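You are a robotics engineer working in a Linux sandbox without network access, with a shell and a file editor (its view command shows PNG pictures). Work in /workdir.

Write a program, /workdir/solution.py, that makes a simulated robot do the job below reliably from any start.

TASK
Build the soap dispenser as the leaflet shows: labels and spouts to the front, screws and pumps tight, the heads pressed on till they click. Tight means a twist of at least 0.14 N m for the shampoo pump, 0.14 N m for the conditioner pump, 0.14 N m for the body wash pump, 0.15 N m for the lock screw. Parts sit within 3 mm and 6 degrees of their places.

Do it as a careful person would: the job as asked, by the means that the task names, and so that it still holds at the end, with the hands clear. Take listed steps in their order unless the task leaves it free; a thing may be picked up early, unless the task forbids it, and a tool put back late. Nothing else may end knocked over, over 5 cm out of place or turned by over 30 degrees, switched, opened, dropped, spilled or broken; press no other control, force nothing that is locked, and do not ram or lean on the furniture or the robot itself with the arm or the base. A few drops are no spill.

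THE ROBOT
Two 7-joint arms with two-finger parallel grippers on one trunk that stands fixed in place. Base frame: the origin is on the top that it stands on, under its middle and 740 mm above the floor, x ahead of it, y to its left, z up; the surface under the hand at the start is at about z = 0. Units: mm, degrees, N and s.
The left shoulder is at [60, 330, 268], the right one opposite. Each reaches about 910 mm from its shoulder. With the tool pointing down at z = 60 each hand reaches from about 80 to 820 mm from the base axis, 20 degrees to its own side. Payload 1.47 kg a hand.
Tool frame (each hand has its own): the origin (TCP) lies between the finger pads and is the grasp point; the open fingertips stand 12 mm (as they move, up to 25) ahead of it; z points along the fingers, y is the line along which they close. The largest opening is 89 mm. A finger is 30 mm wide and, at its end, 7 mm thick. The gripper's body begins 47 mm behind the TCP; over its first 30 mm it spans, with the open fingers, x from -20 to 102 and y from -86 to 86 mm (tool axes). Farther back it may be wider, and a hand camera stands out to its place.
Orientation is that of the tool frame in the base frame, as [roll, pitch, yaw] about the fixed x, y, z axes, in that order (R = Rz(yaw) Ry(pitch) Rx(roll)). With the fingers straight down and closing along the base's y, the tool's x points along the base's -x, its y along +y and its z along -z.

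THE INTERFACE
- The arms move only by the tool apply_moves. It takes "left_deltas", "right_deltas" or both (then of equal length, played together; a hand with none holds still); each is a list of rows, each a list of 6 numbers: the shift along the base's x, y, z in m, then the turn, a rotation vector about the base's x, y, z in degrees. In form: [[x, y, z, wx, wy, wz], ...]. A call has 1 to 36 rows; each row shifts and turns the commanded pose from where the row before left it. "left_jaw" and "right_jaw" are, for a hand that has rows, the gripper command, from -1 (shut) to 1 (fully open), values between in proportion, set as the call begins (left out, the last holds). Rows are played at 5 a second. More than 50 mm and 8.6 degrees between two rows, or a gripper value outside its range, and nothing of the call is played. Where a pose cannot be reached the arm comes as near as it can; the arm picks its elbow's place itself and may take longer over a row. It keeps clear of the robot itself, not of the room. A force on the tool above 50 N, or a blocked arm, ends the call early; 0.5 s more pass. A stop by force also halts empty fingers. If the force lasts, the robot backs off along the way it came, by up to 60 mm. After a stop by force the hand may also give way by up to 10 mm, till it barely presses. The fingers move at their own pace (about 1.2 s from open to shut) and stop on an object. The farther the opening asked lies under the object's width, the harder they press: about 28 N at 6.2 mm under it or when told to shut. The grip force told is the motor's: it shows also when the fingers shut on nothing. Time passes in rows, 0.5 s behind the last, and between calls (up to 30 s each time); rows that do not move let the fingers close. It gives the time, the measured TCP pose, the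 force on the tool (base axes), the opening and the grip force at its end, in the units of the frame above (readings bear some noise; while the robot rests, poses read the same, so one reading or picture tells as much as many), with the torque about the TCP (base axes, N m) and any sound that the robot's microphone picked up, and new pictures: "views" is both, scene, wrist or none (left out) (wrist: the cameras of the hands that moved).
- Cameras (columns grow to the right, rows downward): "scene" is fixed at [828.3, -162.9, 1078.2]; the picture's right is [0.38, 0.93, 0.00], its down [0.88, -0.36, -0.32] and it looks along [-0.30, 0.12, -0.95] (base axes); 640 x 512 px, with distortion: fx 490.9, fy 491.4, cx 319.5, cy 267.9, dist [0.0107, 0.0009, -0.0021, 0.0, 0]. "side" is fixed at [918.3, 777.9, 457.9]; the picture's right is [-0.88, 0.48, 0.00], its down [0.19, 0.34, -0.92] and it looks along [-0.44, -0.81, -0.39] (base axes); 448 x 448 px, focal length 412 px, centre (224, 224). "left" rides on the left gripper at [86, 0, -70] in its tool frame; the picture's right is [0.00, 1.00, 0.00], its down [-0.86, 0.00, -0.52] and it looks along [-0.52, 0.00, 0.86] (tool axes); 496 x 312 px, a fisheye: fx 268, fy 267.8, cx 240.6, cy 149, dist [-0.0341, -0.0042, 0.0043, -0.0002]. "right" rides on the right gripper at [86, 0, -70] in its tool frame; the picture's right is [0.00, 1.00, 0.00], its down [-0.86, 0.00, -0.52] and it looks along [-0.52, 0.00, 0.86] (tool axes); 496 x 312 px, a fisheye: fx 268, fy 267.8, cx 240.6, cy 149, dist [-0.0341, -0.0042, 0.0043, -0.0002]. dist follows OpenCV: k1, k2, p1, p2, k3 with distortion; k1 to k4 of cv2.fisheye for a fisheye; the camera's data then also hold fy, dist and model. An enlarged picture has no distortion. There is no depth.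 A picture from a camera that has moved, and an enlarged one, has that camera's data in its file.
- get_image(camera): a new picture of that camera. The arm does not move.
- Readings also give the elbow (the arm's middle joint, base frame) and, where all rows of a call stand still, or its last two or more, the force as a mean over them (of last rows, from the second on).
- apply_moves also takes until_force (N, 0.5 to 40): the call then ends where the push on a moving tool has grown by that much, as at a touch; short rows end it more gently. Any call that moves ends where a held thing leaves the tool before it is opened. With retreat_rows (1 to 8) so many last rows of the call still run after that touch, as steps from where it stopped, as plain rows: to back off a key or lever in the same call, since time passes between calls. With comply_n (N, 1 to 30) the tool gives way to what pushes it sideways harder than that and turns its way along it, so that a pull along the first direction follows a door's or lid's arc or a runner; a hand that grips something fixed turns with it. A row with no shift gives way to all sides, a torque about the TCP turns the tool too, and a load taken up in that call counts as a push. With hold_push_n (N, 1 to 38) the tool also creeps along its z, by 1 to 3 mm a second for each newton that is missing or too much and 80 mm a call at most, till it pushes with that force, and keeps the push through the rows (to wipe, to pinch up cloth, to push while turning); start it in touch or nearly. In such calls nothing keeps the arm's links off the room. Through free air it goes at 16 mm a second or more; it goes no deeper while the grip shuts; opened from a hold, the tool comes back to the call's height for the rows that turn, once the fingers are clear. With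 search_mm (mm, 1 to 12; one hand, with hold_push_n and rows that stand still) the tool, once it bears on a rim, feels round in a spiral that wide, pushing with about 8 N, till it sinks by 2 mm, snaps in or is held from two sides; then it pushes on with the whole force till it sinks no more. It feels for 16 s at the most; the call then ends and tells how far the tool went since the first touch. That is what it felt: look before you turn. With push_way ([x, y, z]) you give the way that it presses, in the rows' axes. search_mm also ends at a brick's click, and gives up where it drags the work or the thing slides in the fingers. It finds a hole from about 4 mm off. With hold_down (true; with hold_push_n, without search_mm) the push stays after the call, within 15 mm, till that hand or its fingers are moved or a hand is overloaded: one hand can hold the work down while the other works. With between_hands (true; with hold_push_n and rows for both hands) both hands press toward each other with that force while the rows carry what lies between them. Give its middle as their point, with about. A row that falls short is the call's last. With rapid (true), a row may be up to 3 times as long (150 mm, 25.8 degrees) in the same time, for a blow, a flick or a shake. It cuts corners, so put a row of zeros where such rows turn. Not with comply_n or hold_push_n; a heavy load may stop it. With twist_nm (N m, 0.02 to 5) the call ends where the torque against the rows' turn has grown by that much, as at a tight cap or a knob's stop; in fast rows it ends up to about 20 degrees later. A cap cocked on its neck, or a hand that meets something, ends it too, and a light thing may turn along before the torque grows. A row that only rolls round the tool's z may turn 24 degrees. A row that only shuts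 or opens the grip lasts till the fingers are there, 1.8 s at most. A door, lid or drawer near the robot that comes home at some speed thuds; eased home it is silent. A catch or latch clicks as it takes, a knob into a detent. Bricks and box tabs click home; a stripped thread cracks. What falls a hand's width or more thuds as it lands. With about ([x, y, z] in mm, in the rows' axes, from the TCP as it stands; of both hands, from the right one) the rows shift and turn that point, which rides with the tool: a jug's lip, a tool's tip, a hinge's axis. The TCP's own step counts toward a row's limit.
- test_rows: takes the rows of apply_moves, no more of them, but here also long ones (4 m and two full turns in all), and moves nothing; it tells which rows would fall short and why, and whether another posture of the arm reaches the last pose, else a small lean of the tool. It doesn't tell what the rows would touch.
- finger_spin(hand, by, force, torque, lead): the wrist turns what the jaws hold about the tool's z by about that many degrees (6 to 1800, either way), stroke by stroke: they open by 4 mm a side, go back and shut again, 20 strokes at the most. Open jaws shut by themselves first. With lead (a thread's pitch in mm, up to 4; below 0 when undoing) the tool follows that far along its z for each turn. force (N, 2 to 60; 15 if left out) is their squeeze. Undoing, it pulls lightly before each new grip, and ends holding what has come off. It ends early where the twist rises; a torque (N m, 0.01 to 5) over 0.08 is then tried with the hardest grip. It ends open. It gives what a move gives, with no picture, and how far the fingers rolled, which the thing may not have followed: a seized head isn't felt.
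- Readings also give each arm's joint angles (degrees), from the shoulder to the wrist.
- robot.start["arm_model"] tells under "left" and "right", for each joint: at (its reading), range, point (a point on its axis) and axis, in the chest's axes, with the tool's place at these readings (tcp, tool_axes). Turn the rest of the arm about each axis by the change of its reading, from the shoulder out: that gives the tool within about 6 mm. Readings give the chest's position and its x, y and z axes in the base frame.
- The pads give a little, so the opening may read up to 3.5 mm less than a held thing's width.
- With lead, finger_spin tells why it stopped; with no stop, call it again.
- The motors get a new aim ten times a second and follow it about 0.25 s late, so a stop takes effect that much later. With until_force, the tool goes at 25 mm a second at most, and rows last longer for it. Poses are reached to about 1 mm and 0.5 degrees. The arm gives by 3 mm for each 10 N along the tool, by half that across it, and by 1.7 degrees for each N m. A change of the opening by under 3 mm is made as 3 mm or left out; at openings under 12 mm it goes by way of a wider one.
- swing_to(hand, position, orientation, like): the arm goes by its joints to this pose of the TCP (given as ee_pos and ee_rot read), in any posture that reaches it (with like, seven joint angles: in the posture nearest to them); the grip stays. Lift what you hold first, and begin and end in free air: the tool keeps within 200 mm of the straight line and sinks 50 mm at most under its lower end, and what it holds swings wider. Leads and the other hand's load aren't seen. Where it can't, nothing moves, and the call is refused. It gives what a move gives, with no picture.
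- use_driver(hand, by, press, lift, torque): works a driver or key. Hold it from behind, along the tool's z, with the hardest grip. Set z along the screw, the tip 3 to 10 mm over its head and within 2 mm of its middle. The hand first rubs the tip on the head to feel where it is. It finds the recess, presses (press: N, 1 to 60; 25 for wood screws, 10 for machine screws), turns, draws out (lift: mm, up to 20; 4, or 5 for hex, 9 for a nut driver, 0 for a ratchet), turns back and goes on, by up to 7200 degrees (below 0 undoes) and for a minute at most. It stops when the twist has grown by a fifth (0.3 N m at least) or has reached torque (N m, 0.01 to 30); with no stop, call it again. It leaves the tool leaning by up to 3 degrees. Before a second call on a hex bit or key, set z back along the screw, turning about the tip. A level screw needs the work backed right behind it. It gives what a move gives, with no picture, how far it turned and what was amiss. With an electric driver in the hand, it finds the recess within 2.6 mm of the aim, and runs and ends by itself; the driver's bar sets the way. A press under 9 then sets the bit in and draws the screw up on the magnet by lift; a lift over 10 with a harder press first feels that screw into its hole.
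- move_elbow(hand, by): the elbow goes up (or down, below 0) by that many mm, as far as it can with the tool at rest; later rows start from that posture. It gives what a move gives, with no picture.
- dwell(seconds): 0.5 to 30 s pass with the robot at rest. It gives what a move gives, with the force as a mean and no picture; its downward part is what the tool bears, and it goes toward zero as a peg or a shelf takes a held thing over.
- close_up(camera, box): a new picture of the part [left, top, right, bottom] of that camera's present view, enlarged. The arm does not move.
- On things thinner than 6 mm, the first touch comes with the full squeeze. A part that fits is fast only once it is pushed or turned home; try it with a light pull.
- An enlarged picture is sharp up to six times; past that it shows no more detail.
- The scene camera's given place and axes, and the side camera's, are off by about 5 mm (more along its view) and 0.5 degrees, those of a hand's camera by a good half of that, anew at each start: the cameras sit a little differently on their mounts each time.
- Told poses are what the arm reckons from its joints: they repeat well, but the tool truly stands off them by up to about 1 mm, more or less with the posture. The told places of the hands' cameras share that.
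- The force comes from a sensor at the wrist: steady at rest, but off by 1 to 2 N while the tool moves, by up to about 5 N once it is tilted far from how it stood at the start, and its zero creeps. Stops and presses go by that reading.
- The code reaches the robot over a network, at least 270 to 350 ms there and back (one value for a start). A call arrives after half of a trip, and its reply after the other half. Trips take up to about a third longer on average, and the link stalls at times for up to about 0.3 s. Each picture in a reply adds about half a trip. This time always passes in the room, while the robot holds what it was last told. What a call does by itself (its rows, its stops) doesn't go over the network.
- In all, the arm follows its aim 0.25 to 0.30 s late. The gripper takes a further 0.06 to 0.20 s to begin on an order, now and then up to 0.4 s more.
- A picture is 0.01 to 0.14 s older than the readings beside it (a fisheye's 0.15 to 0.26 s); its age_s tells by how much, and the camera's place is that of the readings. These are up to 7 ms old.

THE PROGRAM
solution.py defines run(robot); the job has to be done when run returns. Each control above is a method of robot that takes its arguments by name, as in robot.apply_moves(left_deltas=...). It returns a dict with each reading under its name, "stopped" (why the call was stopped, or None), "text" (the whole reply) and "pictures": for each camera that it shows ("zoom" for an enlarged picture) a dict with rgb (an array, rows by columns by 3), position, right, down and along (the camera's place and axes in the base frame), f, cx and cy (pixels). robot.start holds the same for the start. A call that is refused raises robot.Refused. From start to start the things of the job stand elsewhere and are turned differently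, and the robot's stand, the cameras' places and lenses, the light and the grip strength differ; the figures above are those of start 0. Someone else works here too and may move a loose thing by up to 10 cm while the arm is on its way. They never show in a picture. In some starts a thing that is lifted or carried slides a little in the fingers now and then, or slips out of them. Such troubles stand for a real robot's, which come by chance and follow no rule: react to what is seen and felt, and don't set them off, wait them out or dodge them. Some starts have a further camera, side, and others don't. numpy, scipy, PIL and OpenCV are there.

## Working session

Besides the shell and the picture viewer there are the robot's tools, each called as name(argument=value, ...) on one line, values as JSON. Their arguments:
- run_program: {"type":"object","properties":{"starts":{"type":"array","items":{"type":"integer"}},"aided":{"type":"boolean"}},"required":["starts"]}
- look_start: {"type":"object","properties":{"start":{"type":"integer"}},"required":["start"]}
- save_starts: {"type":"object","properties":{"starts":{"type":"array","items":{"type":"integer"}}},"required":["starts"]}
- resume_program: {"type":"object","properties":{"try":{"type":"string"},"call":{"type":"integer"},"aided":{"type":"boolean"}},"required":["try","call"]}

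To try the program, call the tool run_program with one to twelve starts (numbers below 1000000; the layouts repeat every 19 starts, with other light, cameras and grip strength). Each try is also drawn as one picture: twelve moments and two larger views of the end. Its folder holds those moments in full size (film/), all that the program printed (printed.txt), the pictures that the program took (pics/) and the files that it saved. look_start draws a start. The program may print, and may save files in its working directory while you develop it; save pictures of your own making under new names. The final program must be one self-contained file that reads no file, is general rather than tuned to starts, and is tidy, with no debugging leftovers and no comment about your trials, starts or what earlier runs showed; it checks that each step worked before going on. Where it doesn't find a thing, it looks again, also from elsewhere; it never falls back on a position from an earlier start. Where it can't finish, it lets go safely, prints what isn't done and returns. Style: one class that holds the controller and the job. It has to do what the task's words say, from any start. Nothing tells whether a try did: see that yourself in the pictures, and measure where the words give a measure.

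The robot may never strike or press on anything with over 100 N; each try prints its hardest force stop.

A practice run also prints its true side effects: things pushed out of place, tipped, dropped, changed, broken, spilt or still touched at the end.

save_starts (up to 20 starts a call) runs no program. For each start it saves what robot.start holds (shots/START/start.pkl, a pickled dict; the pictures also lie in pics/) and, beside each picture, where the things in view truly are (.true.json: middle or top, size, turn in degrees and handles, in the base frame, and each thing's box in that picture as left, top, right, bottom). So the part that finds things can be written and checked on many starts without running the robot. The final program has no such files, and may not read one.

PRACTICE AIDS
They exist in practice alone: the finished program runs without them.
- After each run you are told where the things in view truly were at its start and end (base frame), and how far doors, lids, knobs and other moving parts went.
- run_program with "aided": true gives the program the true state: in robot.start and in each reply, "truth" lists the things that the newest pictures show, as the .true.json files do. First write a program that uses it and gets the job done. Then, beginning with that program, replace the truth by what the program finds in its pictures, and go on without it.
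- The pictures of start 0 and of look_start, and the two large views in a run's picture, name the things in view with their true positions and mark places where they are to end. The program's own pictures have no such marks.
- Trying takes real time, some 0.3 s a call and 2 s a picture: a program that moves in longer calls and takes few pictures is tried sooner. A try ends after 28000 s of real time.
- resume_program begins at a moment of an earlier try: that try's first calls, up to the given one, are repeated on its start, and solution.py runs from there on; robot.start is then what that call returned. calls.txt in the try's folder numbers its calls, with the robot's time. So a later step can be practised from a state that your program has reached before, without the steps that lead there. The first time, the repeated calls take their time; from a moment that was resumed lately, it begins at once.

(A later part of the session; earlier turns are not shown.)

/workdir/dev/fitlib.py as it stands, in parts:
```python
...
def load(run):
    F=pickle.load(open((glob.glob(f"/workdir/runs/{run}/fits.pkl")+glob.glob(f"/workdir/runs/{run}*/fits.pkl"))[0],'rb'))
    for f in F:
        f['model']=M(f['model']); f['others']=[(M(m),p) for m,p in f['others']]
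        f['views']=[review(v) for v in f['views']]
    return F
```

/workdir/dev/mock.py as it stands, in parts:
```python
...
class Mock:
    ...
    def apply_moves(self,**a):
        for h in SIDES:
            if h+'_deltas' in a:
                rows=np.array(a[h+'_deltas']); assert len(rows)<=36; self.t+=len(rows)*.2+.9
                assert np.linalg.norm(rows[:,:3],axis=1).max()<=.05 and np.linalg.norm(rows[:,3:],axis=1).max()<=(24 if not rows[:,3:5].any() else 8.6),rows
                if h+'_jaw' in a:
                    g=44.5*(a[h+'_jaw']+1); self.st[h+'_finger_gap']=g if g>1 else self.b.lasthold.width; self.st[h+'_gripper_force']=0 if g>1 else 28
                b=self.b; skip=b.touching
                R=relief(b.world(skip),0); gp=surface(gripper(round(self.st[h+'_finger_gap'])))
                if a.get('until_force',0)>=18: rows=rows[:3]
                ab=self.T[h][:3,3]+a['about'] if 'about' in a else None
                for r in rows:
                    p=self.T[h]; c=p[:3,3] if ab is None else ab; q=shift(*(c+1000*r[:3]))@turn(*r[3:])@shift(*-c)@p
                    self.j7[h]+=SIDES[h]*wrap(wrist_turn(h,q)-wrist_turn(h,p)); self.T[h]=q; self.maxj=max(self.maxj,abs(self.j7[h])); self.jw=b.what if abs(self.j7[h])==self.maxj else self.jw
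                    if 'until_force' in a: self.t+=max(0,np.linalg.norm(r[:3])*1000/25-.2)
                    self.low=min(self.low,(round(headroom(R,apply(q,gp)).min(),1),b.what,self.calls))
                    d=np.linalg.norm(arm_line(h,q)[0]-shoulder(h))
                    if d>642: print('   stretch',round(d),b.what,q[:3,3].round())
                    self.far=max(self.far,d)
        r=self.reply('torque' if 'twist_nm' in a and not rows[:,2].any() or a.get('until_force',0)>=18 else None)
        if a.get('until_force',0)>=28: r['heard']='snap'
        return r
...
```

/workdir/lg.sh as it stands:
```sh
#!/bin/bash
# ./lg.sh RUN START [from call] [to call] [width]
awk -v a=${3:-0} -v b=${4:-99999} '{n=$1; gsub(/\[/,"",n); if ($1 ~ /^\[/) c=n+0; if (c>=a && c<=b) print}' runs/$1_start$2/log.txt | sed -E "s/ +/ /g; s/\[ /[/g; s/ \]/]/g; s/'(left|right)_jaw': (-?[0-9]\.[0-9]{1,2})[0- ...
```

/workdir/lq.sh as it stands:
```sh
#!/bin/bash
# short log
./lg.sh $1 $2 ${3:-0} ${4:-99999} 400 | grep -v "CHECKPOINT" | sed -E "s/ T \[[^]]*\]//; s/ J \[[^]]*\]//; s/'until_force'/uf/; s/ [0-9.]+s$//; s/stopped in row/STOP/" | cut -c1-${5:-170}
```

```bash
cd /workdir; show(){ ./lg.sh 018 $1 $2 $3 400 | sed -E "s/ J \[[^]]*\]//; s/'until_force'/uf/; s/stopped in row/STOP/" | cut -c1-200; }; show 141 580 604; echo; show 149 527 549; echo; show 135 543 556
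```

```text
580 moved 1.4
580 fit128 held blue head [420.2 72.14 192.61 54.51 0.33] d [-1.09 -0.24 -0.01 0. -0. -0.24] score 0.80
580 fit129 stand [483.37 53.81 0. 144.65 0.] d [0.43 -0.25 0. 0. 0. 0.02] score 0.75
581 TRUE body wash pump head [432.0, 88.0, 181.0] 144.0 tilt 0
581 l 3 t1716 [424.5 78.8 200.2] y55 l0.4 F [0.6 -0.1 0.] T [0.04 0.06 -0.02] gap 22.0 27.3 
582 TRUE body wash pump head [432.0, 89.0, 171.0] 144.0 tilt 0
582 l 3 {uf: 4.0} t1718 [424.8 79.3 190.3] y55 l0.4 F [0.7 -0.2 -0.2] T [0.05 0.08 -0.01] gap 22.0 27.6 
583 moved 1.6
583 fit130 held blue head [420.21 72.94 161.3 53.6 0.38] d [-0.97 -0.07 0.01 -0.01 -0. -1.16] score 0.82
583 fit131 blue pump [421.43 73.13 18.5 144.65 0.] d [-0.93 -0.08 0. 0. 0. 0.] score 0.75
584 TRUE body wash pump head [428.0, 91.0, 171.0] 144.0 tilt 0
584 l 4 t1721 [421.2 81.8 190.1] y55 l0.2 F [0.5 -0.2 -0.2] T [0.07 0.05 -0.02] gap 22.0 27.9 
585 TRUE body wash pump head [428.0, 91.0, 166.0] 144.0 tilt 0
585 l 17 {uf: 3} t1724 [421.2 82.2 185.5] y55 l0.2 F [0.4 0. 0.4] T [0.04 0.05 -0.01] gap 22.0 28.2 STOP 8 ( 
585 rim 9.1
586 TRUE body wash pump head [428.0, 91.0, 169.0] 144.0 tilt 0
586 l 1 t1725 [421.2 82.4 188.5] y55 l0.2 F [0.6 0.1 -0.2] T [0.01 0.05 -0.02] gap 22.0 27.9 
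587 TRUE body wash pump head [432.0, 88.0, 169.0] 144.0 tilt 0
587 l 4 t1726 [425. 78.6 188.3] y55 l0.2 F [0.5 -0.1 -0.3] T [0.02 0.05 -0.01] gap 22.0 28.3 
588 TRUE body wash pump head [432.0, 88.0, 164.0] 144.0 tilt 0
588 l 16 {uf: 3} t1729 [425.3 78.9 183.8] y55 l0.2 F [0.5 0.2 0.3] T [0.03 0.06 -0.02] gap 22.0 27.8 STOP 8 ( 
588 short blue head [0. 0.] 7.4
589 TRUE body wash pump head [433.0, 88.0, 161.0] 144.0 tilt 0
589 l 31 {uf: 18} t1732 [425.8 78.6 181.] y55 l0.0 F [0.6 0.3 0.7] T [0.03 0.05 -0.02] gap 22.0 27.4 STOP 11 
589 click 18 None
590 l 3 {jaw -0.28} t1734 [425.7 78.7 181.] y55 l0.0 F [0.6 -0.3 -0.1] T [0.06 0.06 -0.01] gap 32.0 0.1 
591 l 4 t1736 [425.3 79.1 225.7] y55 l0.0 F [0.6 0. -0.4] T [0.04 0.06 -0.02] gap 32.0 0.1 
592 l 3 {jaw -1.0} t1738 [425.3 79. 225.5] y55 l0.0 F [0.6 0. -0.3] T [0.03 0.05 -0.02] gap 0.0 22.7 
593 l 5 t1739 [420.9 73.1 200.4] y55 l0.0 F [0.4 -0.3 -0.2] T [0.08 0.03 -0.01] gap 0.0 22.9 
594 TRUE body wash flask [423.0, 74.0, 73.0] 145.0 tilt 0
594 TRUE body wash pump [423.0, 74.0, 88.0] 42.0 tilt 0
594 TRUE body wash pump head [434.0, 87.0, 161.0] 144.0 tilt 8
594 l 31 {uf: 28} t1744 [424.1 71.4 194.4] y55 l0.7 F [0.2 0.2 1.6] T [0.03 0.05 -0.02] gap 0.0 22.7 STOP 20 
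594 click 28 None
595 TRUE body wash flask [422.0, 74.0, 73.0] 145.0 tilt 0
595 TRUE body wash pump [422.0, 74.0, 88.0] 42.0 tilt 0
595 l 4 t1746 [421.4 73.1 224.5] y55 l0.3 F [0.4 -0.3 -0.2] T [0.07 0.03 -0.02] gap 0.0 22.8 
596 l 3 {jaw -1.0} t1747 [421.3 73. 224.4] y55 l0.2 F [0.4 -0.2 -0.2] T [0.06 0.02 -0.02] gap 0.0 22.4 
597 l 5 t1749 [420.8 73.4 199.3] y55 l0.2 F [0.5 -0.3 0.] T [0.08 0.04 -0.02] gap 0.0 22.4 
598 TRUE body wash flask [423.0, 74.0, 73.0] 145.0 tilt 0
598 TRUE body wash pump [423.0, 74.0, 88.0] 42.0 tilt 0
598 TRUE body wash pump head [434.0, 87.0, 160.0] 144.0 tilt 7
598 l 31 {uf: 35} t1754 [421.9 73. 194.5] y55 l0.1 F [-0.1 -0.2 1.6] T [0.06 0.03 -0.01] gap 0.0 22.2 STOP 20 
598 click 35 None
599 l 4 t1756 [420.3 73.3 224.9] y55 l0.3 F [0.6 -0.1 -0.3] T [0.04 0.05 -0.02] gap 0.0 22.3 
600 l 3 {jaw -1.0} t1757 [420.3 73.3 224.5] y55 l0.3 F [0.5 -0.1 -0.4] T [0.05 0.03 -0.02] gap 0.0 22.8 
601 l 5 t1759 [420.3 73.2 199.3] y55 l0.3 F [0.4 0. -0.4] T [0.03 0.03 -0.01] gap 0.0 22.3 
602 l 31 {uf: 40} t1765 [421.9 72.6 193.6] y55 l0.2 F [0.1 0. 1.] T [0.04 0.03 -0.01] gap 0.0 22.8 STOP 24 
602 click 40 None
603 l 4 t1766 [420.4 74. 224.6] y55 l0.3 F [0.4 0.1 -0.7] T [0.03 0.02 -0.02] gap 0.0 22.1 
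604 fit132 blue head [422.83 71.85 150.81 54.41 0.] d [-0.23 -1.89 3.31 0. 0. -0.24] score 0.72
604 seated blue head 0.72 [-0.23 -1.89 3.31 0. 0. -0.24]
604 FAILED the blue head the blue head does not click

527 TRUE conditioner pump head [538.0, 50.0, 171.0] -106.0 tilt 0
527 moved 0.9
527 fit118 held green head [556.39 46.17 161.36 164.95 0.25] d [-0.35 -0.51 0. 0. -0. 0.2] score 0.78
527 fit119 green pump [554.68 46.45 18.5 -105.17 0.] d [-0.44 -1.43 0. 0. 0. 0.] score 0.84
528 TRUE shampoo pump head [553.0, 109.0, 157.0] -105.0 tilt 0
528 TRUE conditioner pump head [537.0, 45.0, 171.0] -105.0 tilt 0
528 l 4 t1542 [558.4 40.8 191.2] y180 l10.0 F [-0.8 -0.2 0.2] T [0.03 -0.12 0.04] gap 21.6 27.9 
529 TRUE conditioner pump head [538.0, 45.0, 166.0] -105.0 tilt 0
529 l 17 {uf: 3} t1544 [558.7 40.7 186.9] y180 l10.0 F [-1.1 -0.3 1.] T [0.06 -0.15 0.04] gap 21.6 27.7 STOP 9 ( 
529 rim 9.6
530 TRUE conditioner pump head [537.0, 45.0, 169.0] -105.0 tilt 0
530 l 1 t1545 [558.2 40.9 189.8] y180 l10.0 F [-0.9 -0.9 0.] T [0.13 -0.13 0.06] gap 21.6 27.6 
531 TRUE conditioner pump head [536.0, 51.0, 169.0] -106.0 tilt 1
531 l 4 t1547 [557.5 46.7 189.2] y180 l9.9 F [-0.7 -0.6 0.6] T [0.09 -0.09 0.05] gap 21.6 28.0 
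532 TRUE conditioner flask [554.0, 46.0, 73.0] -104.0 tilt 0
532 TRUE conditioner pump [554.0, 46.0, 88.0] 77.0 tilt 0
532 TRUE conditioner pump head [537.0, 51.0, 164.0] -106.0 tilt 0
532 l 16 {uf: 3} t1549 [558.2 46.6 185.2] y180 l10.0 F [-0.7 -0.9 0.7] T [0.11 -0.1 0.05] gap 21.6 28.2 STOP 9 ( 
532 short green head [0. 0.] 7.9
533 TRUE conditioner flask [555.0, 45.0, 73.0] -104.0 tilt 0
533 TRUE conditioner pump [555.0, 45.0, 88.0] 76.0 tilt 0
533 TRUE conditioner pump head [538.0, 50.0, 162.0] -106.0 tilt 0
533 l 31 {uf: 18} t1553 [558.6 46. 182.3] y180 l10.2 F [-0.9 -0.2 1.1] T [0.06 -0.11 0.04] gap 21.6 27.6 STOP 15 
533 click 18 None
534 TRUE conditioner flask [555.0, 46.0, 73.0] -104.0 tilt 0
534 TRUE conditioner pump [555.0, 46.0, 88.0] 76.0 tilt 0
534 l 3 {jaw -0.28} t1555 [557.9 46.9 182.] y180 l10.2 F [-1. -0.6 0.1] T [0.09 -0.14 0.05] gap 31.5 0.0 
535 l 4 t1556 [557.8 47.1 227.] y180 l10.2 F [-0.7 -0.3 0.] T [0.05 -0.11 0.04] gap 31.5 0.0 
536 l 3 {jaw -1.0} t1558 [557.9 47.1 227.3] y180 l10.2 F [-0.8 -0.3 0.4] T [0.04 -0.11 0.04] gap 0.0 22.4 
537 l 5 t1560 [549.1 47.9 199.2] y180 l10.2 F [-0.7 -0.2 0.5] T [0.03 -0.09 0.04] gap 0.0 22.2 
538 l 3 t1562 [550.7 46.1 200.4] y180 l10.2 F [-0.5 -0.5 0.4] T [0.07 -0.07 0.05] gap 0.0 22.6 
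539 TRUE conditioner flask [555.0, 45.0, 73.0] -105.0 tilt 0
539 TRUE conditioner pump [555.0, 45.0, 88.0] 76.0 tilt 0
539 TRUE shampoo pump head [554.0, 109.0, 157.0] -105.0 tilt 0
539 TRUE conditioner pump head [538.0, 49.0, 159.0] -105.0 tilt 10
539 l 31 {uf: 28} t1567 [550.4 42.5 194.9] y180 l10.7 F [-1.1 0. 3.3] T [0.1 -0.05 0.04] gap 0.0 22.8 STOP 22 
539 click 28 None
540 TRUE conditioner flask [555.0, 46.0, 73.0] -105.0 tilt 0
540 TRUE conditioner pump [555.0, 46.0, 88.0] 76.0 tilt 0
540 TRUE conditioner pump head [537.0, 49.0, 159.0] -105.0 tilt 10
540 l 4 t1568 [550. 47.1 223.7] y180 l10.1 F [-0.6 -0.3 0.4] T [0.04 -0.08 0.04] gap 0.0 23.1 
541 l 3 {jaw -1.0} t1570 [550. 47.1 223.5] y180 l10.1 F [-0.8 -0.4 0.2] T [0.05 -0.12 0.04] gap 0.0 22.7 
542 l 5 t1572 [550.1 47.3 198.5] y180 l10.1 F [-0.7 -0.6 0.4] T [0.09 -0.09 0.05] gap 0.0 23.0 
543 TRUE conditioner flask [555.0, 45.0, 73.0] -105.0 tilt 0
543 TRUE conditioner pump [555.0, 45.0, 88.0] 76.0 tilt 0
543 TRUE conditioner pump head [537.0, 49.0, 157.0] -105.0 tilt 8
543 l 31 {uf: 35} t1577 [551.2 45.9 193.2] y180 l10.3 F [-0.5 0. -0.1] T [0.01 -0.07 0.04] gap 0.0 22.9 STOP 25 
543 click 35 None
544 l 4 t1579 [549.3 46.8 225.4] y180 l9.9 F [-0.9 0. 0.3] T [0. -0.13 0.04] gap 0.0 22.5 
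545 l 3 {jaw -1.0} t1580 [549.3 47. 225.] y180 l9.9 F [-1.3 -0.3 0.4] T [0.04 -0.18 0.04] gap 0.0 22.8 
546 l 5 t1582 [549.1 47. 199.8] y180 l9.9 F [-0.4 -0.2 0.2] T [0.02 -0.06 0.04] gap 0.0 22.4 
547 TRUE conditioner pump head [538.0, 49.0, 156.0] -105.0 tilt 8
547 l 31 {uf: 40} t1589 [551.3 45.3 192.4] y180 l10.6 F [-1.3 0.1 2.3] T [0.06 -0.08 0.04] gap 0.0 22.8 STOP 30 
547 click 40 None
548 TRUE conditioner pump head [537.0, 49.0, 156.0] -105.0 tilt 8
548 l 4 t1590 [550.1 46.6 223.9] y180 l10.4 F [-0.7 -0.1 0.2] T [0.01 -0.09 0.03] gap 0.0 23.1 
549 fit120 green head [556.41 45.48 148.15 167.11 0.] d [-1.93 0.49 0.65 0. 0. 2.29] score 0.77
549 seated green head 0.77 [-1.93 0.49 0.65 0. 0. 2.29]
549 FAILED the green head the green head does not click

543 moved 0.8
543 fit116 held orange head [421.66 -7.31 161.21 -67.91 0.16] d [-0.41 -0.47 0. -0. 0. 0.36] score 0.81
543 fit117 orange pump [422.53 -7.84 18.5 21.59 0.] d [-0.21 -0.04 0. 0. 0. -0.] score 0.77
544 TRUE shampoo pump head [434.0, -23.0, 170.0] 22.0 tilt 0
544 l 4 t1656 [430.4 -12.9 190.] y-68 l0.3 F [-1. 1.7 -0.3] T [-0.24 -0.13 -0.02] gap 22.0 27.8 
545 TRUE shampoo pump head [435.0, -23.0, 166.0] 22.0 tilt 0
545 l 17 {uf: 3} t1658 [430.5 -13. 186.1] y-68 l0.4 F [-0.8 1.8 0.3] T [-0.22 -0.08 -0.02] gap 22.0 28.2 STOP 8 ( 
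545 rim 9.7
546 TRUE shampoo pump head [435.0, -22.0, 169.0] 22.0 tilt 0
546 l 1 t1659 [431. -11.8 188.9] y-68 l0.3 F [-0.9 1.5 -0.4] T [-0.19 -0.11 -0.02] gap 22.0 28.0 
547 TRUE shampoo pump head [429.0, -24.0, 169.0] 22.0 tilt 0
547 l 4 t1661 [425. -13.6 188.8] y-69 l0.1 F [-0.6 1.5 -0.3] T [-0.2 -0.08 -0.03] gap 22.0 28.2 
548 TRUE shampoo pump head [429.0, -24.0, 164.0] 22.0 tilt 0
548 l 16 {uf: 3} t1664 [425.2 -14.1 184.2] y-69 l0.1 F [-0.9 1.6 0.3] T [-0.2 -0.14 -0.02] gap 22.0 27.7 STOP 8 ( 
548 short orange head [0. 0.] 7.8
549 TRUE shampoo pump head [430.0, -24.0, 161.0] 22.0 tilt 0
549 l 31 {uf: 18} t1667 [425.3 -14.1 180.9] y-69 l0.1 F [-1. 1.7 0.8] T [-0.16 -0.1 -0.02] gap 22.0 28.0 STOP 12 
549 click 18 None
550 l 3 {jaw -0.28} t1669 [425.4 -14.1 180.9] y-69 l0.1 F [-0.8 1.6 -0.1] T [-0.21 -0.11 -0.02] gap 31.8 0.0 
551 l 4 t1670 [425.1 -13.3 225.3] y-69 l0.1 F [-0.9 1.4 -0.2] T [-0.18 -0.11 -0.03] gap 31.8 0.0 
552 l 3 {jaw -1.0} t1672 [424.9 -13.4 225.8] y-69 l0.5 F [-0.7 1.3 0.2] T [-0.18 -0.09 -0.02] gap 0.0 22.8 
553 l 5 t1674 [422.6 -7.2 200.1] y-69 l0.5 F [-0.7 1.4 -0.3] T [-0.18 -0.09 -0.02] gap 0.0 22.9 
554 TRUE shampoo pump head [430.0, -25.0, 157.0] 22.0 tilt 1
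554 l 31 {uf: 28} t1680 [423.2 -7.9 190.] y-69 l0.5 F [-1. 2. 1.6] T [-0.2 -0.07 -0.03] gap 0.0 22.3 STOP 22 {'heard': 'snap'}
554 click 28 snap
555 TRUE shampoo pump head [430.0, -24.0, 157.0] 22.0 tilt 0
555 l 4 t1681 [421.4 -7.3 224.4] y-69 l0.1 F [-0.7 1.5 -0.3] T [-0.2 -0.08 -0.03] gap 0.0 22.5 
556 fit118 orange head [423.15 -7.82 148.74 -68.72 0.] d [0.21 0.58 1.24 0. 0. -0.31] score 0.84
556 seated orange head 0.84 [0.21 0.58 1.24 0. 0. -0.31]
556 STEP the green head t1681
556 PLAN green head left w22 take 0.0 lean 0 wound 16 cost 0.2 
```

```bash
cd /workdir; grep -l "head" runs/01[0-5]*/log.txt | while read f; do c=$(grep -c "snap\|click" $f); [ $c -gt 0 ] && echo $f $c; done; n=$(grep -n "snap" runs/013_start42/log.txt | head -1 | cut -d: -f1); sed -n "$((n-12)),$((n+8))p" runs/013_start42/log.txt | sed -E "s/ J \[[^]]*\]//; s/ +/ /g" | cut -c1-220; grep -h "click" runs/01[45]*/log.txt | cut -c1-60
```

```text
runs/013_start42/log.txt 3
runs/014_start65/log.txt 7
runs/014_start66/log.txt 9
runs/014_start73/log.txt 4
runs/014_start75/log.txt 8
runs/015_start85/log.txt 7
runs/015_start88/log.txt 9
runs/015_start92/log.txt 8
[99 1288] l 3 {'until_force': 4.0} t411 [394.2 19.1 189.3] y-68 l0.2 F [-0.6 0.1 0.2] T [-0.02 -0.09 0.01] gap 22.1 28.4 
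[100 1292] fit21 held orange head [394.2 18.58 160.58 -68.33 0.42] d [-0.23 -0.1 0. 0. 0.39 0.17] score 0.87
[100 1292] fit22 orange pump [394.63 18.53 18.12 21.59 0. ] d [ 0.64 -0.29 0. 0. 0. -0. ] score 0.88
[101 1300] l 3 t414 [394.4 19. 189.7] y-68 l0.1 F [-0.7 0. 0.4] T [-0.02 -0.11 0.01] gap 22.1 27.6 
[102 1308] TRUE shampoo flask [395.0, 18.0, 73.0] 22.0 tilt 0
[102 1308] TRUE shampoo pump [395.0, 18.0, 88.0] 52.0 tilt 0
[102 1308] TRUE shampoo pump head [402.0, 2.0, 163.0] 22.0 tilt 0
[102 1308] l 12 {'until_force': 4.0} t417 [395.1 19.2 184.1] y-68 l0.3 F [-0.8 0. 0.7] T [-0.01 -0.11 0.01] gap 22.1 28.1 stopped in row 7 ( 
[102 1308] head touch 8.0
[103 1328] TRUE shampoo flask [396.0, 18.0, 73.0] 22.0 tilt 0
[103 1328] TRUE shampoo pump [396.0, 18.0, 88.0] 52.0 tilt 0
[103 1328] TRUE shampoo pump head [402.0, 2.0, 157.0] 21.0 tilt 0
[103 1328] l 3 {'hold_push_n': 30, 'search_mm': 2.5, 'push_way': [0, 0, -1]} t422 [396.2 18.2 165.8] y-68 l0.4 F [-1.3 0.4 1.9] T [-0.01 -0.07 0. ] gap 22.1 28.2 stopped in row 3 ( {'the left tool went since the first to
[103 1328] TEXT the left tool went since the first touch: [0.2, -0.7, -17.4] / heard: snap / stopped in row 3 (left hand): it sank and bears again, or is held from two sides; the commanded pose is now the measured one
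[103 1328] head pressed -10.3 snap
[104 1333] TRUE shampoo flask [395.0, 18.0, 73.0] 22.0 tilt 0
[104 1333] TRUE shampoo pump [395.0, 18.0, 88.0] 52.0 tilt 0
[104 1333] l 3 {'left_jaw': -0.2808988764044944} t424 [396.2 18.2 165.5] y-68 l0.4 F [-0.6 -0.1 0.5] T [ 0. -0.09 0.01] gap 31.5 0.1 
[105 1336] l 4 t426 [395.5 18.2 210.3] y-68 l0.4 F [-0.6 -0.1 0.2] T [ 0.02 -0.08 0. ] gap 31.5 0.1 
[106 1339] fit23 orange head [394.97 18.21 147.83 -68.58 0. ] d [ 0.42 0.2 0.71 0. 0. -0.17] score 0.89
[106 1339] seated orange head True [ 0.42 0.2 0.71 0. 0. -0.17]
[477 6953] click 18 snap
[495 7140] click 18 snap
[525 7500] click 18 None
[530 7543] click 28 snap
[505 9119] click 18 snap
[533 9454] click 18 None
[538 9506] click 28 snap
[555 9697] click 18 None
[560 9734] click 28 None
[564 9777] click 38 snap
[628 12320] click 18 snap
[646 12514] click 18 snap
[574 7711] click 18 None
[579 7749] click 28 snap
[598 7921] click 18 None
[603 7965] click 28 snap
[620 8192] click 18 snap
[330 4208] click 18 snap
[348 4412] click 18 None
[353 4469] click 28 snap
[370 4632] click 18 snap
[278 3479] click 18 snap
[349 4278] click 18 None
[354 4341] click 28 snap
[385 4676] click 18 None
[390 4753] click 28 snap
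[274 3587] click 18 None
[279 3630] click 28 snap
[296 3832] click 18 snap
[324 4095] click 18 None
[329 4137] click 28 snap
```

```bash
cd /workdir; for s in 135 136 139 140 141 142 143 147 148 149 150 151; do echo -n "$s: "; grep -oE "gap 2[12]\.[0-9] [0-9.]+" runs/018_start$s/log.txt | awk '$3>10{s+=$3;n++} END{if(n)printf "%.1f  ", s/n}'; grep -oE "gap (9|10)\.[0-9] [0-9.]+" runs/018_start$s/log.txt | awk '$3>10{s+=$3;n++} END{print s/n}'; done; ./lq.sh 018 140 479 531 210 | grep -v "^[0-9]* moved" | head -90
```

```text
135: 27.9  27.8686
136: 28.0  27.9149
139: 27.9  27.8857
140: 27.9  27.9017
141: 27.8  27.9
142: 27.9  27.9069
143: 27.9  27.8218
147: 27.9613
148: 27.9  27.887
149: 27.8  27.9048
150: 27.9  27.9175
151: 27.9  27.9295
479 fit104 blue pump [454.14 -82.13 17.61 -46.45 0.] d [-0.33 -0.04 -2.47 0. 0. 0.] score 0.85
479 left blue pump -0.9 True
479 STEP the orange head t1419
479 PLAN orange head left w22 take 0.2 lean 10 wound -21 cost 2.5 
480 l 16 {jaw -0.28} t1427 [470.6 340. 72.1] y-19 l10.2 F [-0.4 0. -0.8] gap 31.6 0.0 
481 fit105 orange head [468.59 341.21 4. -3.89 0.] d [1.81 -0.06 0. 0. 0. 0.24] score 0.83
482 l 2 t1429 [471.9 341. 53.5] y-19 l9.9 F [-0.4 -0.1 -0.7] gap 31.6 0.0 
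483 l 5 {uf: 6} t1431 [471.6 340.9 35.7] y-19 l9.9 F [-0.6 0.1 -0.9] gap 31.6 0.0 
484 l 5 {uf: 3} t1433 [471.7 341. 32.5] y-19 l9.9 F [-0.3 0.1 -0.5] gap 31.6 0.1 
485 TRUE shampoo pump head [487.0, 341.0, 13.0] 86.0 tilt 0
485 l 3 {jaw -1.0} t1434 [471.7 341. 32.5] y-19 l9.9 F [-0.5 0.1 -0.6] gap 21.7 27.6 
486 TRUE shampoo pump head [487.0, 341.0, 34.0] 86.0 tilt 0
486 l 4 {uf: 7} t1436 [472.4 341. 52.8] y-19 l9.8 F [-0.6 0.3 -1.] gap 21.7 27.6 
487 TRUE shampoo pump head [559.0, -11.0, 202.0] -156.0 tilt 0
487 l 21 t1441 [566.2 -25.7 221.2] y99 l10.0 F [-0.8 0.1 -0.9] gap 21.7 28.1 
488 fit106 held orange head [566.68 -29. 192.31 113.68 0.04] d [0.01 0.03 0. 0. 0. -0.57] score 0.67
488 fit107 stand [501.58 -38.69 0. -154.92 0.] d [0.72 0.28 0. 0. 0. 0.48] score 0.65
489 TRUE shampoo pump head [558.0, -12.0, 181.0] -155.0 tilt 0
489 l 3 t1448 [565.4 -26.8 200.1] y100 l10.0 F [-0.6 0.3 -1.] gap 21.7 28.1 
490 TRUE shampoo pump head [558.0, -12.0, 171.0] -155.0 tilt 0
490 l 3 {uf: 4.0} t1449 [565. -26.6 190.] y100 l10.0 F [-0.8 0.3 -0.7] gap 21.7 27.5 
491 fit108 held orange head [565.84 -29.93 161.6 114.78 0.05] d [-0.07 -0.03 -0. 0. 0. -0.48] score 0.74
491 fit109 orange pump [566.65 -29.6 18.5 -154.92 0.] d [-0.88 -0.01 0. 0. 0. 0.] score 0.81
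492 TRUE shampoo pump head [554.0, -13.0, 171.0] -155.0 tilt 0
492 l 4 t1452 [561.2 -27.7 190.3] y100 l10.0 F [-0.6 0.2 -0.6] gap 21.7 27.9 
493 TRUE shampoo pump head [554.0, -13.0, 166.0] -155.0 tilt 0
493 l 18 {uf: 3} t1455 [560.9 -27.5 185.1] y100 l10.0 F [-0.8 0.3 0.2] gap 21.7 28.0 STOP 10 
493 rim 9.0
494 TRUE shampoo pump head [554.0, -13.0, 169.0] -155.0 tilt 0
494 l 1 t1456 [561. -27.5 188.4] y100 l10.0 F [-0.6 0. -0.8] gap 21.7 28.0 
495 TRUE shampoo pump head [559.0, -11.0, 169.0] -156.0 tilt 0
495 l 4 t1458 [566. -25.1 187.8] y100 l9.9 F [-0.9 0.5 -0.6] gap 21.7 28.3 
496 TRUE shampoo pump head [560.0, -11.0, 166.0] -156.0 tilt 0
496 l 15 {uf: 3} t1460 [566.6 -25.6 185.1] y100 l10.0 F [-0.9 0.5 0.4] gap 21.7 27.9 STOP 6 ( 
496 short orange head [0. 0.] 9.0
497 TRUE shampoo pump head [559.0, -13.0, 168.0] -155.0 tilt 0
497 l 3 t1461 [565.7 -26.6 187.2] y100 l9.9 F [-1. 0.3 -0.5] gap 21.7 28.0 
498 TRUE shampoo pump head [559.0, -13.0, 164.0] -155.0 tilt 0
498 l 14 {uf: 3} t1464 [566.2 -27.3 183.1] y100 l9.9 F [-0.9 0.1 -0.3] gap 21.7 27.9 STOP 7 ( 
498 short orange head [-0.9 0.] 7.0
499 TRUE shampoo pump head [559.0, -13.0, 162.0] -155.0 tilt 1
499 l 31 {uf: 18} t1467 [565.9 -26.9 181.4] y100 l10.3 F [-0.3 0. 0.6] gap 21.7 28.2 STOP 15 
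499 click 18 None
500 TRUE shampoo pump head [510.0, 231.0, 13.0] -13.0 tilt 180
500 TRUE conditioner pump head [473.0, 228.0, 13.0] 142.0 tilt 0
500 l 3 {jaw -0.28} t1469 [566. -27. 181.4] y100 l9.9 F [-0.5 0.2 -0.5] gap 31.6 0.0 {'heard': 'thud'}
501 l 4 t1471 [565.5 -27.3 226.3] y100 l9.9 F [-0.5 -0.1 -0.4] gap 31.6 0.0 
502 l 3 {jaw -1.0} t1473 [565.5 -27.3 226.] y100 l9.9 F [-0.9 0.1 -0.4] gap 0.0 22.7 
503 l 5 t1474 [565.3 -25.6 199.9] y100 l9.9 F [-0.9 -0.2 -0.4] gap 0.0 22.5 
504 TRUE shampoo flask [568.0, -29.0, 73.0] -156.0 tilt 0
504 TRUE shampoo pump [568.0, -29.0, 87.0] 51.0 tilt 1
504 l 31 {uf: 28} t1482 [567.2 -26. 179.3] y100 l10.4 F [-6.2 5.3 19.5] gap 0.0 22.1 
504 click 28 None
505 TRUE shampoo flask [567.0, -29.0, 73.0] -156.0 tilt 0
505 TRUE shampoo pump [567.0, -29.0, 88.0] 51.0 tilt 0
505 l 5 t1483 [564.2 -25.2 210.5] y100 l9.9 F [-0.8 0.1 -0.6] gap 0.0 22.5 
506 l 3 {jaw -1.0} t1485 [564.2 -25.2 210.3] y100 l9.9 F [-0.8 0.2 -0.7] gap 0.0 22.8 
507 l 4 t1486 [565.5 -24.9 199.7] y100 l9.9 F [-0.6 0.3 -0.4] gap 0.0 22.1 
508 TRUE shampoo flask [568.0, -29.0, 73.0] -156.0 tilt 0
508 TRUE shampoo pump [568.0, -29.0, 87.0] 50.0 tilt 0
508 l 31 {uf: 35} t1494 [567.3 -25.2 179.4] y100 l10.4 F [-6.5 4.8 18.1] gap 0.0 21.8 
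508 click 35 None
509 TRUE shampoo pump [568.0, -29.0, 88.0] 51.0 tilt 0
509 l 5 t1495 [564. -25.2 211.] y101 l9.3 F [-0.6 0.1 -0.6] gap 0.0 22.8 
510 l 3 {jaw -1.0} t1497 [564.1 -24.9 210.7] y101 l9.3 F [-0.5 0.1 -0.7] gap 0.0 22.8 
511 l 4 t1498 [566. -26. 199.7] y101 l9.3 F [-0.3 0.2 -0.6] gap 0.0 23.0 
512 TRUE shampoo pump [568.0, -29.0, 87.0] 50.0 tilt 0
512 l 31 {uf: 40} t1506 [567. -26. 179.7] y101 l9.8 F [-8.3 5.5 19.5] gap 0.0 21.9 
512 click 40 None
513 TRUE shampoo pump [568.0, -29.0, 88.0] 51.0 tilt 0
513 l 5 t1507 [565. -25.5 210.8] y101 l9.1 F [-0.8 0.1 -0.6] gap 0.0 23.3 
514 fit110 orange head [565.2 -33.97 149.19 118.31 0.] d [-3.34 3.17 1.69 0. 0. 3.23] score 0.29
514 seated orange head 0.29 [0. 0. 0. 0. 0. -0.]
515 l 19 t1513 [329.5 540.9 330.] y38 l0.6 F [-0.5 -0.1 -1.] gap 0.0 23.0 
516 r 18 t1518 [592. -29.7 238.3] y-24 l0.4 F [0. 0.8 -1.] gap 42.5 0.0 
518 r 17 t1523 [564.3 21.1 238.4] y86 l0.1 F [0. 0.9 -1.] gap 42.5 0.0 
519 examined [573.08 -28.17 135.08 112.75 6.6] 0.3
519 fit111 examined [573. -28.09 135.26 112.26 5.51] d [-1.33 -6.39 -12.24 -0.09 5.51 -2.81] score 0.29
519 FAILED the orange head the orange head is not where it should be
521 l 3 {jaw -0.68} t1528 [329.7 540.7 329.9] y38 l0.6 F [-0.4 -0.2 -1.] gap 13.9 0.1 
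522 r 5 t1530 [564.8 21.1 263.5] y86 l0.1 F [0.1 1.1 -1.1] gap 42.5 0.1 
523 r 19 t1534 [330.5 -540. 330.6] y-38 l0.1 F [-0.3 0.7 -0.9] gap 42.5 0.0 
526 find stand [501.59 -37.82 0. -154.96 0.] [0.8 0.79 0.79 0.72]
526 find pump tray [494.4 305.02 0. 86.33 0.] [0.87 0.86 0.55 0.37]
526 find flask tray [481.31 -313.4 0. 94.81 0.] [0.88 0.88 0.88 0.88]
526 find key [608.87 387.63 4. 86.3 0.] [0.72 0.72 0.72 0.45]
526 find green head [459.14 213.99 4. 51.97 0.] [0.85 0.84 0.62 0.55]
526 find blue head [476.24 270.79 4. 50.08 0.] [0.82 0.76 0.71 0.55]
526 find orange head [365.4 238.84 4. -14.46 0.] [0.58 0.56 0.5 0.23]
526 find orange head [365.09 238.85 4. -14.34 0.] [0.59 0.56 0.49 0.46]
```

```bash
cd /workdir; for s in 0 4; do n=$(grep -n "use_driver" runs/012_start$s/log.txt | head -1 | cut -d: -f1); sed -n "$((n-26)),$((n+14))p" runs/012_start$s/log.txt | sed -E "s/ J \[[^]]*\]//; s/ T \[[^]]*\]//; s/ +/ /g" | cut -c1-190; echo; done; python3 -c "
import json,glob
f=glob.glob('shots/0/pics/*scene*true.json')[0]
d=json.load(open(f))
for t in (d if isinstance(d,list) else d.get('things',d)):
    if 'screw' in t['name'] or 'key' in t['name'] or 'driver' in t['name']: print(t)
"
```

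```text
[30 309] TRUE dispenser stand [495.0, 12.0, 58.0] 102.0 tilt 0
[30 309] TRUE screw [([454.0, 110.0, 121.0], 0)]
[30 309] l 3 {'hold_push_n': 8, 'search_mm': 3} t102 [452.8 111.1 153.7] y-17 l1.7 F [0.5 0.2 0.4] gap 8.4 28.3 stopped in row 3 ( {'the left tool went since the first touch': [-2.7, 3.4, -6
[30 309] TEXT the left tool went since the first touch: [-2.7, 3.4, -6.1] / stopped in row 3 (left hand): it sank and bears again, or is held from two sides; the commanded pose is now the me
[31 314] l 3 {'left_jaw': -0.550561797752809} t104 [452.7 111.1 153.7] y-17 l1.7 F [0.3 0.3 0. ] gap 20.0 0.2 
[32 317] l 5 t106 [452.6 111. 198.1] y-17 l1.7 F [0.3 0.1 0. ] gap 20.0 0.0 
[33 321] fit13 SCREW [453.17 110.62 108.03 162.7 0.21] d [-0.01 0.25 -1.46 -0. 0. -0. ] score 0.92 1.6s
[33 321] CHECKPOINT screw in post
[33 322] plan key left 0.54 0
[34 332] l 18 {'left_jaw': -0.29438202247191014} t112 [596.9 402.4 168. ] y93 l0.2 F [ 0.2 0.2 -0.1] gap 31.9 0.1 
[35 336] fit14 KEY [600.85 398.02 4. 93.33 0. ] d [-4.53 -2.98 0. 0. 0. -0.04] score 0.71 1.6s
[36 339] l 2 t114 [601.4 397.9 144.1] y93 l0.3 F [0.4 0.4 0.2] gap 31.9 0.0 
[37 343] l 7 {'until_force': 6} t116 [600.7 398.5 121.6] y93 l0.3 F [ 0.2 0.1 -0.2] gap 31.9 0.0 
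[38 351] l 3 {'left_jaw': -1.0} t118 [600.8 398.5 121.7] y93 l0.3 F [ 0.5 0.3 -0.1] gap 18.0 28.2 
[39 359] TRUE hex key [602.0, 397.0, 80.0] 93.0 tilt 0
[39 359] l 7 t121 [601.3 398. 141.9] y93 l0.3 F [ 0.3 0.1 -0.6] gap 18.0 28.1 
[40 363] TRUE hex key [602.0, 397.0, 110.0] 93.0 tilt 0
[40 363] l 3 t122 [601.4 398.3 171.9] y93 l0.3 F [ 0.2 0.5 -0.3] gap 18.0 27.5 
[41 375] TRUE hex key [455.0, 107.0, 215.0] -17.0 tilt 0
[41 375] l 18 t127 [455.5 108. 276.9] y-17 l0.3 F [ 0.3 0.3 -0.4] gap 18.0 27.2 
[42 378] fit15 ? [455.49 107.72 254.23 -17.07 1.07] d [-0.02 -0. 0.01 0.28 1.09 -0.12] score 0.63 0.2s
[42 379] fit16 ? [455.18 107.84 255.03 -17.05 0.03] d [-0.36 0.02 0.8 0.35 0.04 -0.1 ] score 0.79 0.8s
[43 385] TRUE hex key [455.0, 107.0, 195.0] -17.0 tilt 0
[43 385] l 5 t130 [455.1 108. 256.3] y-17 l0.3 F [ 0. -0.1 -0.5] gap 18.0 28.2 
[43 385] CHECKPOINT key over
[45 555] TRUE hex key [457.0, 109.0, 189.0] -25.0 tilt 1
[45 555] l use_driver {'hand': 'left', 'by': 3000, 'press': 10, 'lift': 5, 'torque': 0.28} t193 [455.7 110. 250.6] y-25 l0.8 F [0. 0.3 0.4] gap 18.0 27.8 the bit has found {'turned': 0.0}
[45 555] TEXT turned: 0.0 / stopped: the bit has found no recess
[46 558] CHECKPOINT driven
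[47 564] TRUE hex key [456.0, 109.0, 204.0] -25.0 tilt 1
[47 564] l 7 t196 [455.7 110.2 265.3] y-25 l0.9 F [ 0.1 0.3 -0.3] gap 18.0 27.7 
[48 566] fit17 ? [456.08 109.77 242.55 -24.85 0.85] d [-0.1 -0.05 0.02 -0.2 0.09 0.03] score 0.84 0.1s
[48 566] fit18 ? [456.24 109.68 242.89 -24.86 0.85] d [ 0.1 -0.06 0.36 -0.2 0.08 0.02] score 0.83 0.3s
[49 570] fit19 SCREW [453.42 110.83 106.69 162.7 0.21] d [-0.19 -0.02 -2.8 -0. 0. -0. ] score 0.88 0.3s

[28 323] TRUE screw [([549.0, 81.0, 121.0], 0)]
[28 323] l 3 {'hold_push_n': 8, 'search_mm': 3} t102 [549.7 81.5 153.3] y-39 l2.0 F [-0.1 0.2 0.7] gap 8.9 27.5 stopped in row 3 ( {'the left tool went since the first touch': [-1.2, 1.7, -5
[28 323] TEXT the left tool went since the first touch: [-1.2, 1.7, -5.8] / stopped in row 3 (left hand): it sank and bears again, or is held from two sides; the commanded pose is now the me
[29 329] l 3 {'left_jaw': -0.550561797752809} t104 [549.6 81.5 153.3] y-39 l2.1 F [-0.2 0.4 -0.1] gap 20.0 0.1 
[30 332] l 5 t106 [549.5 81.5 198.6] y-39 l2.1 F [-0.1 0.2 -0.2] gap 20.0 0.1 
[31 336] fit13 SCREW [547.86 82.38 107.04 -39.18 0.69] d [-1.33 -0.01 -2.02 0. -0. 0. ] score 0.93 1.5s
[31 336] CHECKPOINT screw in post
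[31 337] plan key left 0.33 180
[32 350] l 20 {'left_jaw': -0.29438202247191014} t112 [595.7 449.9 165.9] y88 l0.2 F [ 0. 0.1 -0.2] gap 30.8 0.0 
[33 353] fit14 KEY [590.99 447.25 4. -91.8 0. ] d [ 2.13 -4.45 0. 0. 0. -0.02] score 0.67 1.2s
[34 358] l 2 t115 [591.3 446.8 143.8] y88 l0.3 F [-0.1 0.3 0.1] gap 30.8 0.1 
[35 362] l 7 {'until_force': 6} t117 [591. 447.1 121.4] y88 l0.3 F [-0.3 0.2 0. ] gap 30.8 0.1 
[36 370] l 3 {'left_jaw': -1.0} t119 [591.1 447.1 121.5] y88 l0.3 F [-0.3 0.3 0.1] gap 18.1 27.6 
[37 378] TRUE hex key [591.0, 446.0, 80.0] 88.0 tilt 0
[37 378] l 7 t121 [591.3 447.1 141.7] y88 l0.3 F [-0.2 0.3 -0.6] gap 18.1 28.3 
[38 382] TRUE hex key [591.0, 446.0, 110.0] 88.0 tilt 0
[38 382] l 3 t123 [591.6 446.6 171.8] y88 l0.3 F [-0.3 0.3 -0.5] gap 18.1 28.4 
[39 394] TRUE hex key [548.0, 80.0, 216.0] -38.0 tilt 0
[39 394] l 20 t128 [549.3 80.6 277.5] y-38 l0.2 F [-0.1 0.2 -0.8] gap 18.1 28.2 
[40 397] fit15 ? [549.05 80.67 254.52 141.7 0.2 ] d [0.15 0.07 0.02 0.04 0.03 0.01] score 0.72 0.3s
[40 398] fit16 ? [549.61 80.27 255.93 141.7 1.31] d [-0.53 0.04 1.43 0.1 1.54 0.01] score 0.77 0.9s
[41 404] TRUE hex key [549.0, 81.0, 196.0] -38.0 tilt 0
[41 404] l 5 t131 [550. 81.5 257.4] y-38 l0.2 F [-0.2 0.2 -0.7] gap 18.1 27.6 
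[41 404] CHECKPOINT key over
[43 570] TRUE hex key [548.0, 81.0, 189.0] -178.0 tilt 0
[43 570] TRUE screw [([549.0, 81.0, 120.0], 0)]
[43 570] l use_driver {'hand': 'left', 'by': 3000, 'press': 10, 'lift': 5, 'torque': 0.28} t190 [547.7 81.2 250.4] y182 l0.3 F [ 0.3 -0.1 -0.9] gap 18.1 27.6 {'turned': 461.0}
[43 570] TEXT turned: 461.0
[44 573] TRUE hex key [547.0, 81.0, 190.0] -178.0 tilt 0
[45 576] TRUE hex key [550.0, 81.0, 189.0] -178.0 tilt 0
[45 576] l 3 t192 [549.9 81.7 250.6] y182 l0.2 F [ 0.2 0.1 -0.8] gap 18.1 27.6 
[46 755] TRUE dispenser stand [460.0, 25.0, 58.0] 23.0 tilt 0
[46 755] TRUE hex key [552.0, 81.0, 188.0] 27.0 tilt 1
[46 755] TRUE screw [([548.0, 83.0, 120.0], 0)]
[46 755] l use_driver {'hand': 'left', 'by': 3000, 'press': 10, 'lift': 5, 'torque': 0.28} t255 [553.3 81.9 248.6] y28 l0.1 F [-0.1 0.1 0. ] gap 18.1 27.7 the bit has found {'turned': 0.0}
[46 755] TEXT turned: 0.0 / stopped: the bit has found no recess
[47 759] CHECKPOINT driven
[48 767] TRUE hex key [551.0, 81.0, 203.0] 27.0 tilt 1
[48 767] l 7 t258 [552.8 82.1 264. ] y28 l0.1 F [-0.1 0.4 -0.9] gap 18.1 27.6 
[49 769] fit17 ? [ 552.48 81.92 241.1 -152.48 0.75] d [ 0.29 -0.04 0.01 -0.23 -0.8 -0.05] score 0.80 0.1s
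[49 769] fit18 ? [ 553.53 82.5 244.63 -152.51 2.18] d [-0.91 -0.06 3.53 -0.17 -2.25 -0.08] score 0.79 0.2s

{'name': 'lock screw', 'centre': [603.0, 349.0, 16.0], 'size': [10.0, 10.0, 24.0], 'yaw': 93.0, 'tilt': 0, 'foot_top_z': [4.0, 28.0], 'box': [491, 247, 497, 253]}
{'name': 'lock screw', 'centre': [605.0, 305.0, 16.0], 'size': [10.0, 10.0, 24.0], 'yaw': 93.0, 'tilt': 0, 'foot_top_z': [4.0, 28.0], 'box': [475, 255, 480, 260]}
```

```bash
cd /workdir; grep -h -A1 "finger_spin" runs/016*/log.txt | grep TEXT | grep -E "N m" | sed -E 's/.*TEXT//' | cut -c1-260 | sed -E 's/turned: [0-9.]+//' | sort | uniq -c | sort -rn | head -20; ls old_src; grep -n "def " old_src/e_robot.py | grep -i "key\|driv"
```

```text
      1  fingers rolled: 712.0 / strokes: 9 / stopped: it turns too hard, or the strokes slip, at about 0.05 N m
      1  fingers rolled: 532.0 / strokes: 6 / stopped: it turns too hard, or the strokes slip, at about 0.09 N m
      1  fingers rolled: 352.0 / strokes: 5 / stopped: it turns too hard, or the strokes slip, at about 0.10 N m
      1  fingers rolled: 264.0 / strokes: 6 / stopped: it turns too hard, or the strokes slip, at about 0.05 N m
      1  fingers rolled: 1020.0 / strokes: 8 / stopped: it turns too hard, or the strokes slip, at about 0.21 N m
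a_geom.py
b_vision.py
c_parts.py
d_search.py
e_robot.py
```

```bash
cd /workdir; for s in 139 141 142 147 151; do echo == $s; grep -B4 "FAILED.*screw is not where" runs/018_start$s/log.txt | grep -v "TRUE" | sed -E "s/ J \[[^]]*\]//; s/ T \[[^]]*\]//; s/ +/ /g" | cut -c1-150 | head -16; done
```

```text
== 139
[206 2276] l 16 t577 [329.8 540.2 330. ] y38 l0.4 F [ 0. -0.1 -0.5] gap 19.7 0.1 
[207 2290] r 17 {'right_jaw': -0.550561797752809} t582 [ 554.5 -105.8 199.9] y24 l0.4 F [ 0.5 -0.1 0. ] gap 19.7 0.0 
[208 2294] fit59 stand [535.5 -1.43 0. 109.9 0. ] d [-0.67 0.18 0. 0. 0. -0.57] score 0.73
[209 2301] fit60 first screw [ 552.84 -107.24 105.55 23.76 0. ] d [ 0.02 0.31 -3.95 0. 0. -0. ] score 0.39
[209 2301] FAILED tightening the first screw the first screw is not where it should be
--
[215 2389] find blue head [518.64 263.2 4. 147.67 0. ] [0.75 0.74 0.6 0.6 ]
[216 2488] r 17 {'right_jaw': -0.550561797752809} t627 [ 555. -105.9 200.4] y24 l0.2 F [ 0.3 -0.3 -0.3] gap 19.7 0.1 
[217 2495] fit61 stand [536.1 -1.2 0. 110.2 0. ] d [-0.35 2.06 0. 0. 0. 0.02] score 0.70
[218 2504] fit62 first screw [ 554.06 -106.94 107.86 24.31 0. ] d [ 0.06 0.25 -1.64 0. 0. 0. ] score 0.34
[218 2504] FAILED tightening the first screw the first screw is not where it should be
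--
[224 2584] find blue head [518.65 263.22 4. 147.74 0. ] [0.74 0.73 0.58 0.57]
[225 2673] r 17 {'right_jaw': -0.550561797752809} t672 [ 556.9 -106.3 199.7] y24 l0.0 F [ 0.2 -0.6 -0.3] gap 19.7 0.0 
[226 2678] fit63 stand [536.27 -1.54 0. 110.29 0. ] d [-0.73 2.03 0. 0. 0. 0.1 ] score 0.72
[227 2685] fit64 first screw [ 554.28 -107.23 105.78 24.4 0. ] d [-0.02 0.33 -3.72 0. 0. 0. ] score 0.30
== 141
[276 3255] STEP tightening the first screw t750
[277 3266] l 10 {'left_jaw': -0.550561797752809} t754 [557.6 -16.7 199.2] y-35 l0.1 F [ 0.8 0.1 -0.2] gap 19.6 0.1 
[278 3269] fit67 stand [483.35 53.98 0. 144.67 0. ] d [-0.86 1.24 0. 0. 0. -0.68] score 0.60
[279 3275] fit68 first screw [556.96 -20.41 108.67 -35.63 0. ] d [-0.01 -0.09 -0.83 0. 0. -0. ] score 0.41
[279 3275] FAILED tightening the first screw the first screw is not where it should be
--
[285 3345] find blue head [456.98 327.77 4. -1.3 0. ] [0.8 0.79 0.65 0.55]
[286 3432] l 20 {'left_jaw': -0.550561797752809} t800 [557.5 -21.2 199.2] y-35 l0.5 F [ 0.9 0.1 -0.2] gap 19.6 0.0 
[287 3438] fit69 stand [484.04 53.61 0. 144.65 0. ] d [ 0. 0.15 0. 0. 0. -0.13] score 0.60
[288 3445] fit70 first screw [557.51 -21. 103.65 -35.27 0. ] d [ 0.01 -0.32 -5.85 0. 0. 0. ] score 0.40
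[288 3445] FAILED tightening the first screw the first screw is not where it should be
--
[294 3538] find blue head [457.01 327.78 4. -1.31 0. ] [0.81 0.79 0.65 0.56]
[295 3618] l 20 {'left_jaw': -0.550561797752809} t845 [557.3 -19.4 198.2] y-35 l0.1 F [ 0.9 -0.1 -0.6] gap 19.6 0.0 
[296 3622] fit71 stand [483.73 53.71 0. 144.65 0. ] d [ 0.16 0.2 0. 0. 0. -0.12] score 0.58
[297 3628] fit72 first screw [557.15 -21. 103.32 -35.26 0. ] d [ 0.03 -0.43 -6.18 0. 0. 0. ] score 0.44
== 142
[263 3106] r 20 {'right_jaw': -0.550561797752809} t703 [644.2 -30. 197.8] y27 l0.4 F [ 0.1 -0.4 0.1] gap 19.6 0.2 
[264 3110] r 3 {'right_jaw': -0.550561797752809} t704 [645.3 -29.9 199.3] y27 l0.2 F [ 0.2 -0.1 0.4] gap 19.6 0.1 
[265 3113] fit62 stand [560.3 32.88 0. 153.47 0. ] d [ 0.23 0.3 0. 0. 0. -0.06] score 0.61
[266 3119] fit63 first screw [645.04 -30.21 108.77 27.11 0. ] d [-0.01 -0.35 -0.73 0. 0. 0. ] score 0.41
[266 3119] FAILED tightening the first screw the first screw is not where it should be
== 147
[400 5191] l 17 t1190 [330.1 540.6 329.5] y38 l0.2 F [ 0.2 -1.1 0.2] gap 19.7 0.0 
[401 5203] r 20 {'right_jaw': -0.550561797752809} t1196 [504.3 32.5 192.2] y40 l0.1 F [ 1. 0.4 -0.3] gap 19.7 0.0 
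[402 5207] fit79 stand [423.01 -34.52 0. 28.58 0. ] d [-0.36 -0.43 0. 0. 0. 0.47] score 0.67
[403 5212] fit80 first screw [503.65 33.32 102.64 39.75 0. ] d [-0.11 -0.14 -0.37 0. 0. 0. ] score 0.45
[403 5212] FAILED tightening the first screw the first screw is not where it should be
--
[409 5277] find blue head [396.38 237.67 4. -1. 0. ] [0.79 0.79 0.62 0.6 ]
[410 5349] r 20 {'right_jaw': -0.550561797752809} t1241 [503.1 33. 193. ] y39 l0.3 F [ 1.3 0.4 -0.3] gap 19.7 0.2 
[411 5353] fit81 stand [423.07 -34.47 0. 28.59 0. ] d [ 0.69 -0.26 0. 0. 0. 0.28] score 0.67
[412 5358] fit82 first screw [503.85 33.34 102.78 39.6 0. ] d [-0.02 -0.25 -0.24 0. 0. -0. ] score 0.43
[412 5358] FAILED tightening the first screw the first screw is not where it should be
== 151
[398 4938] STEP tightening the second screw t1137
[399 4946] r 10 {'right_jaw': -0.550561797752809} t1143 [ 459.6 -163.9 199.2] y23 l0.1 F [-0.4 0.2 0.1] gap 19.9 0.1 
[400 4949] fit81 stand [ 558.48 -124.67 0. 31.8 0. ] d [0.13 0.36 0. 0. 0. 0.09] score 0.76
[401 4953] fit82 second screw [ 460.28 -163.26 108.2 22.67 0. ] d [-0.13 0.02 -1.3 0. 0. 0. ] score 0.45
[401 4954] FAILED tightening the second screw the second screw is not where it should be
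```

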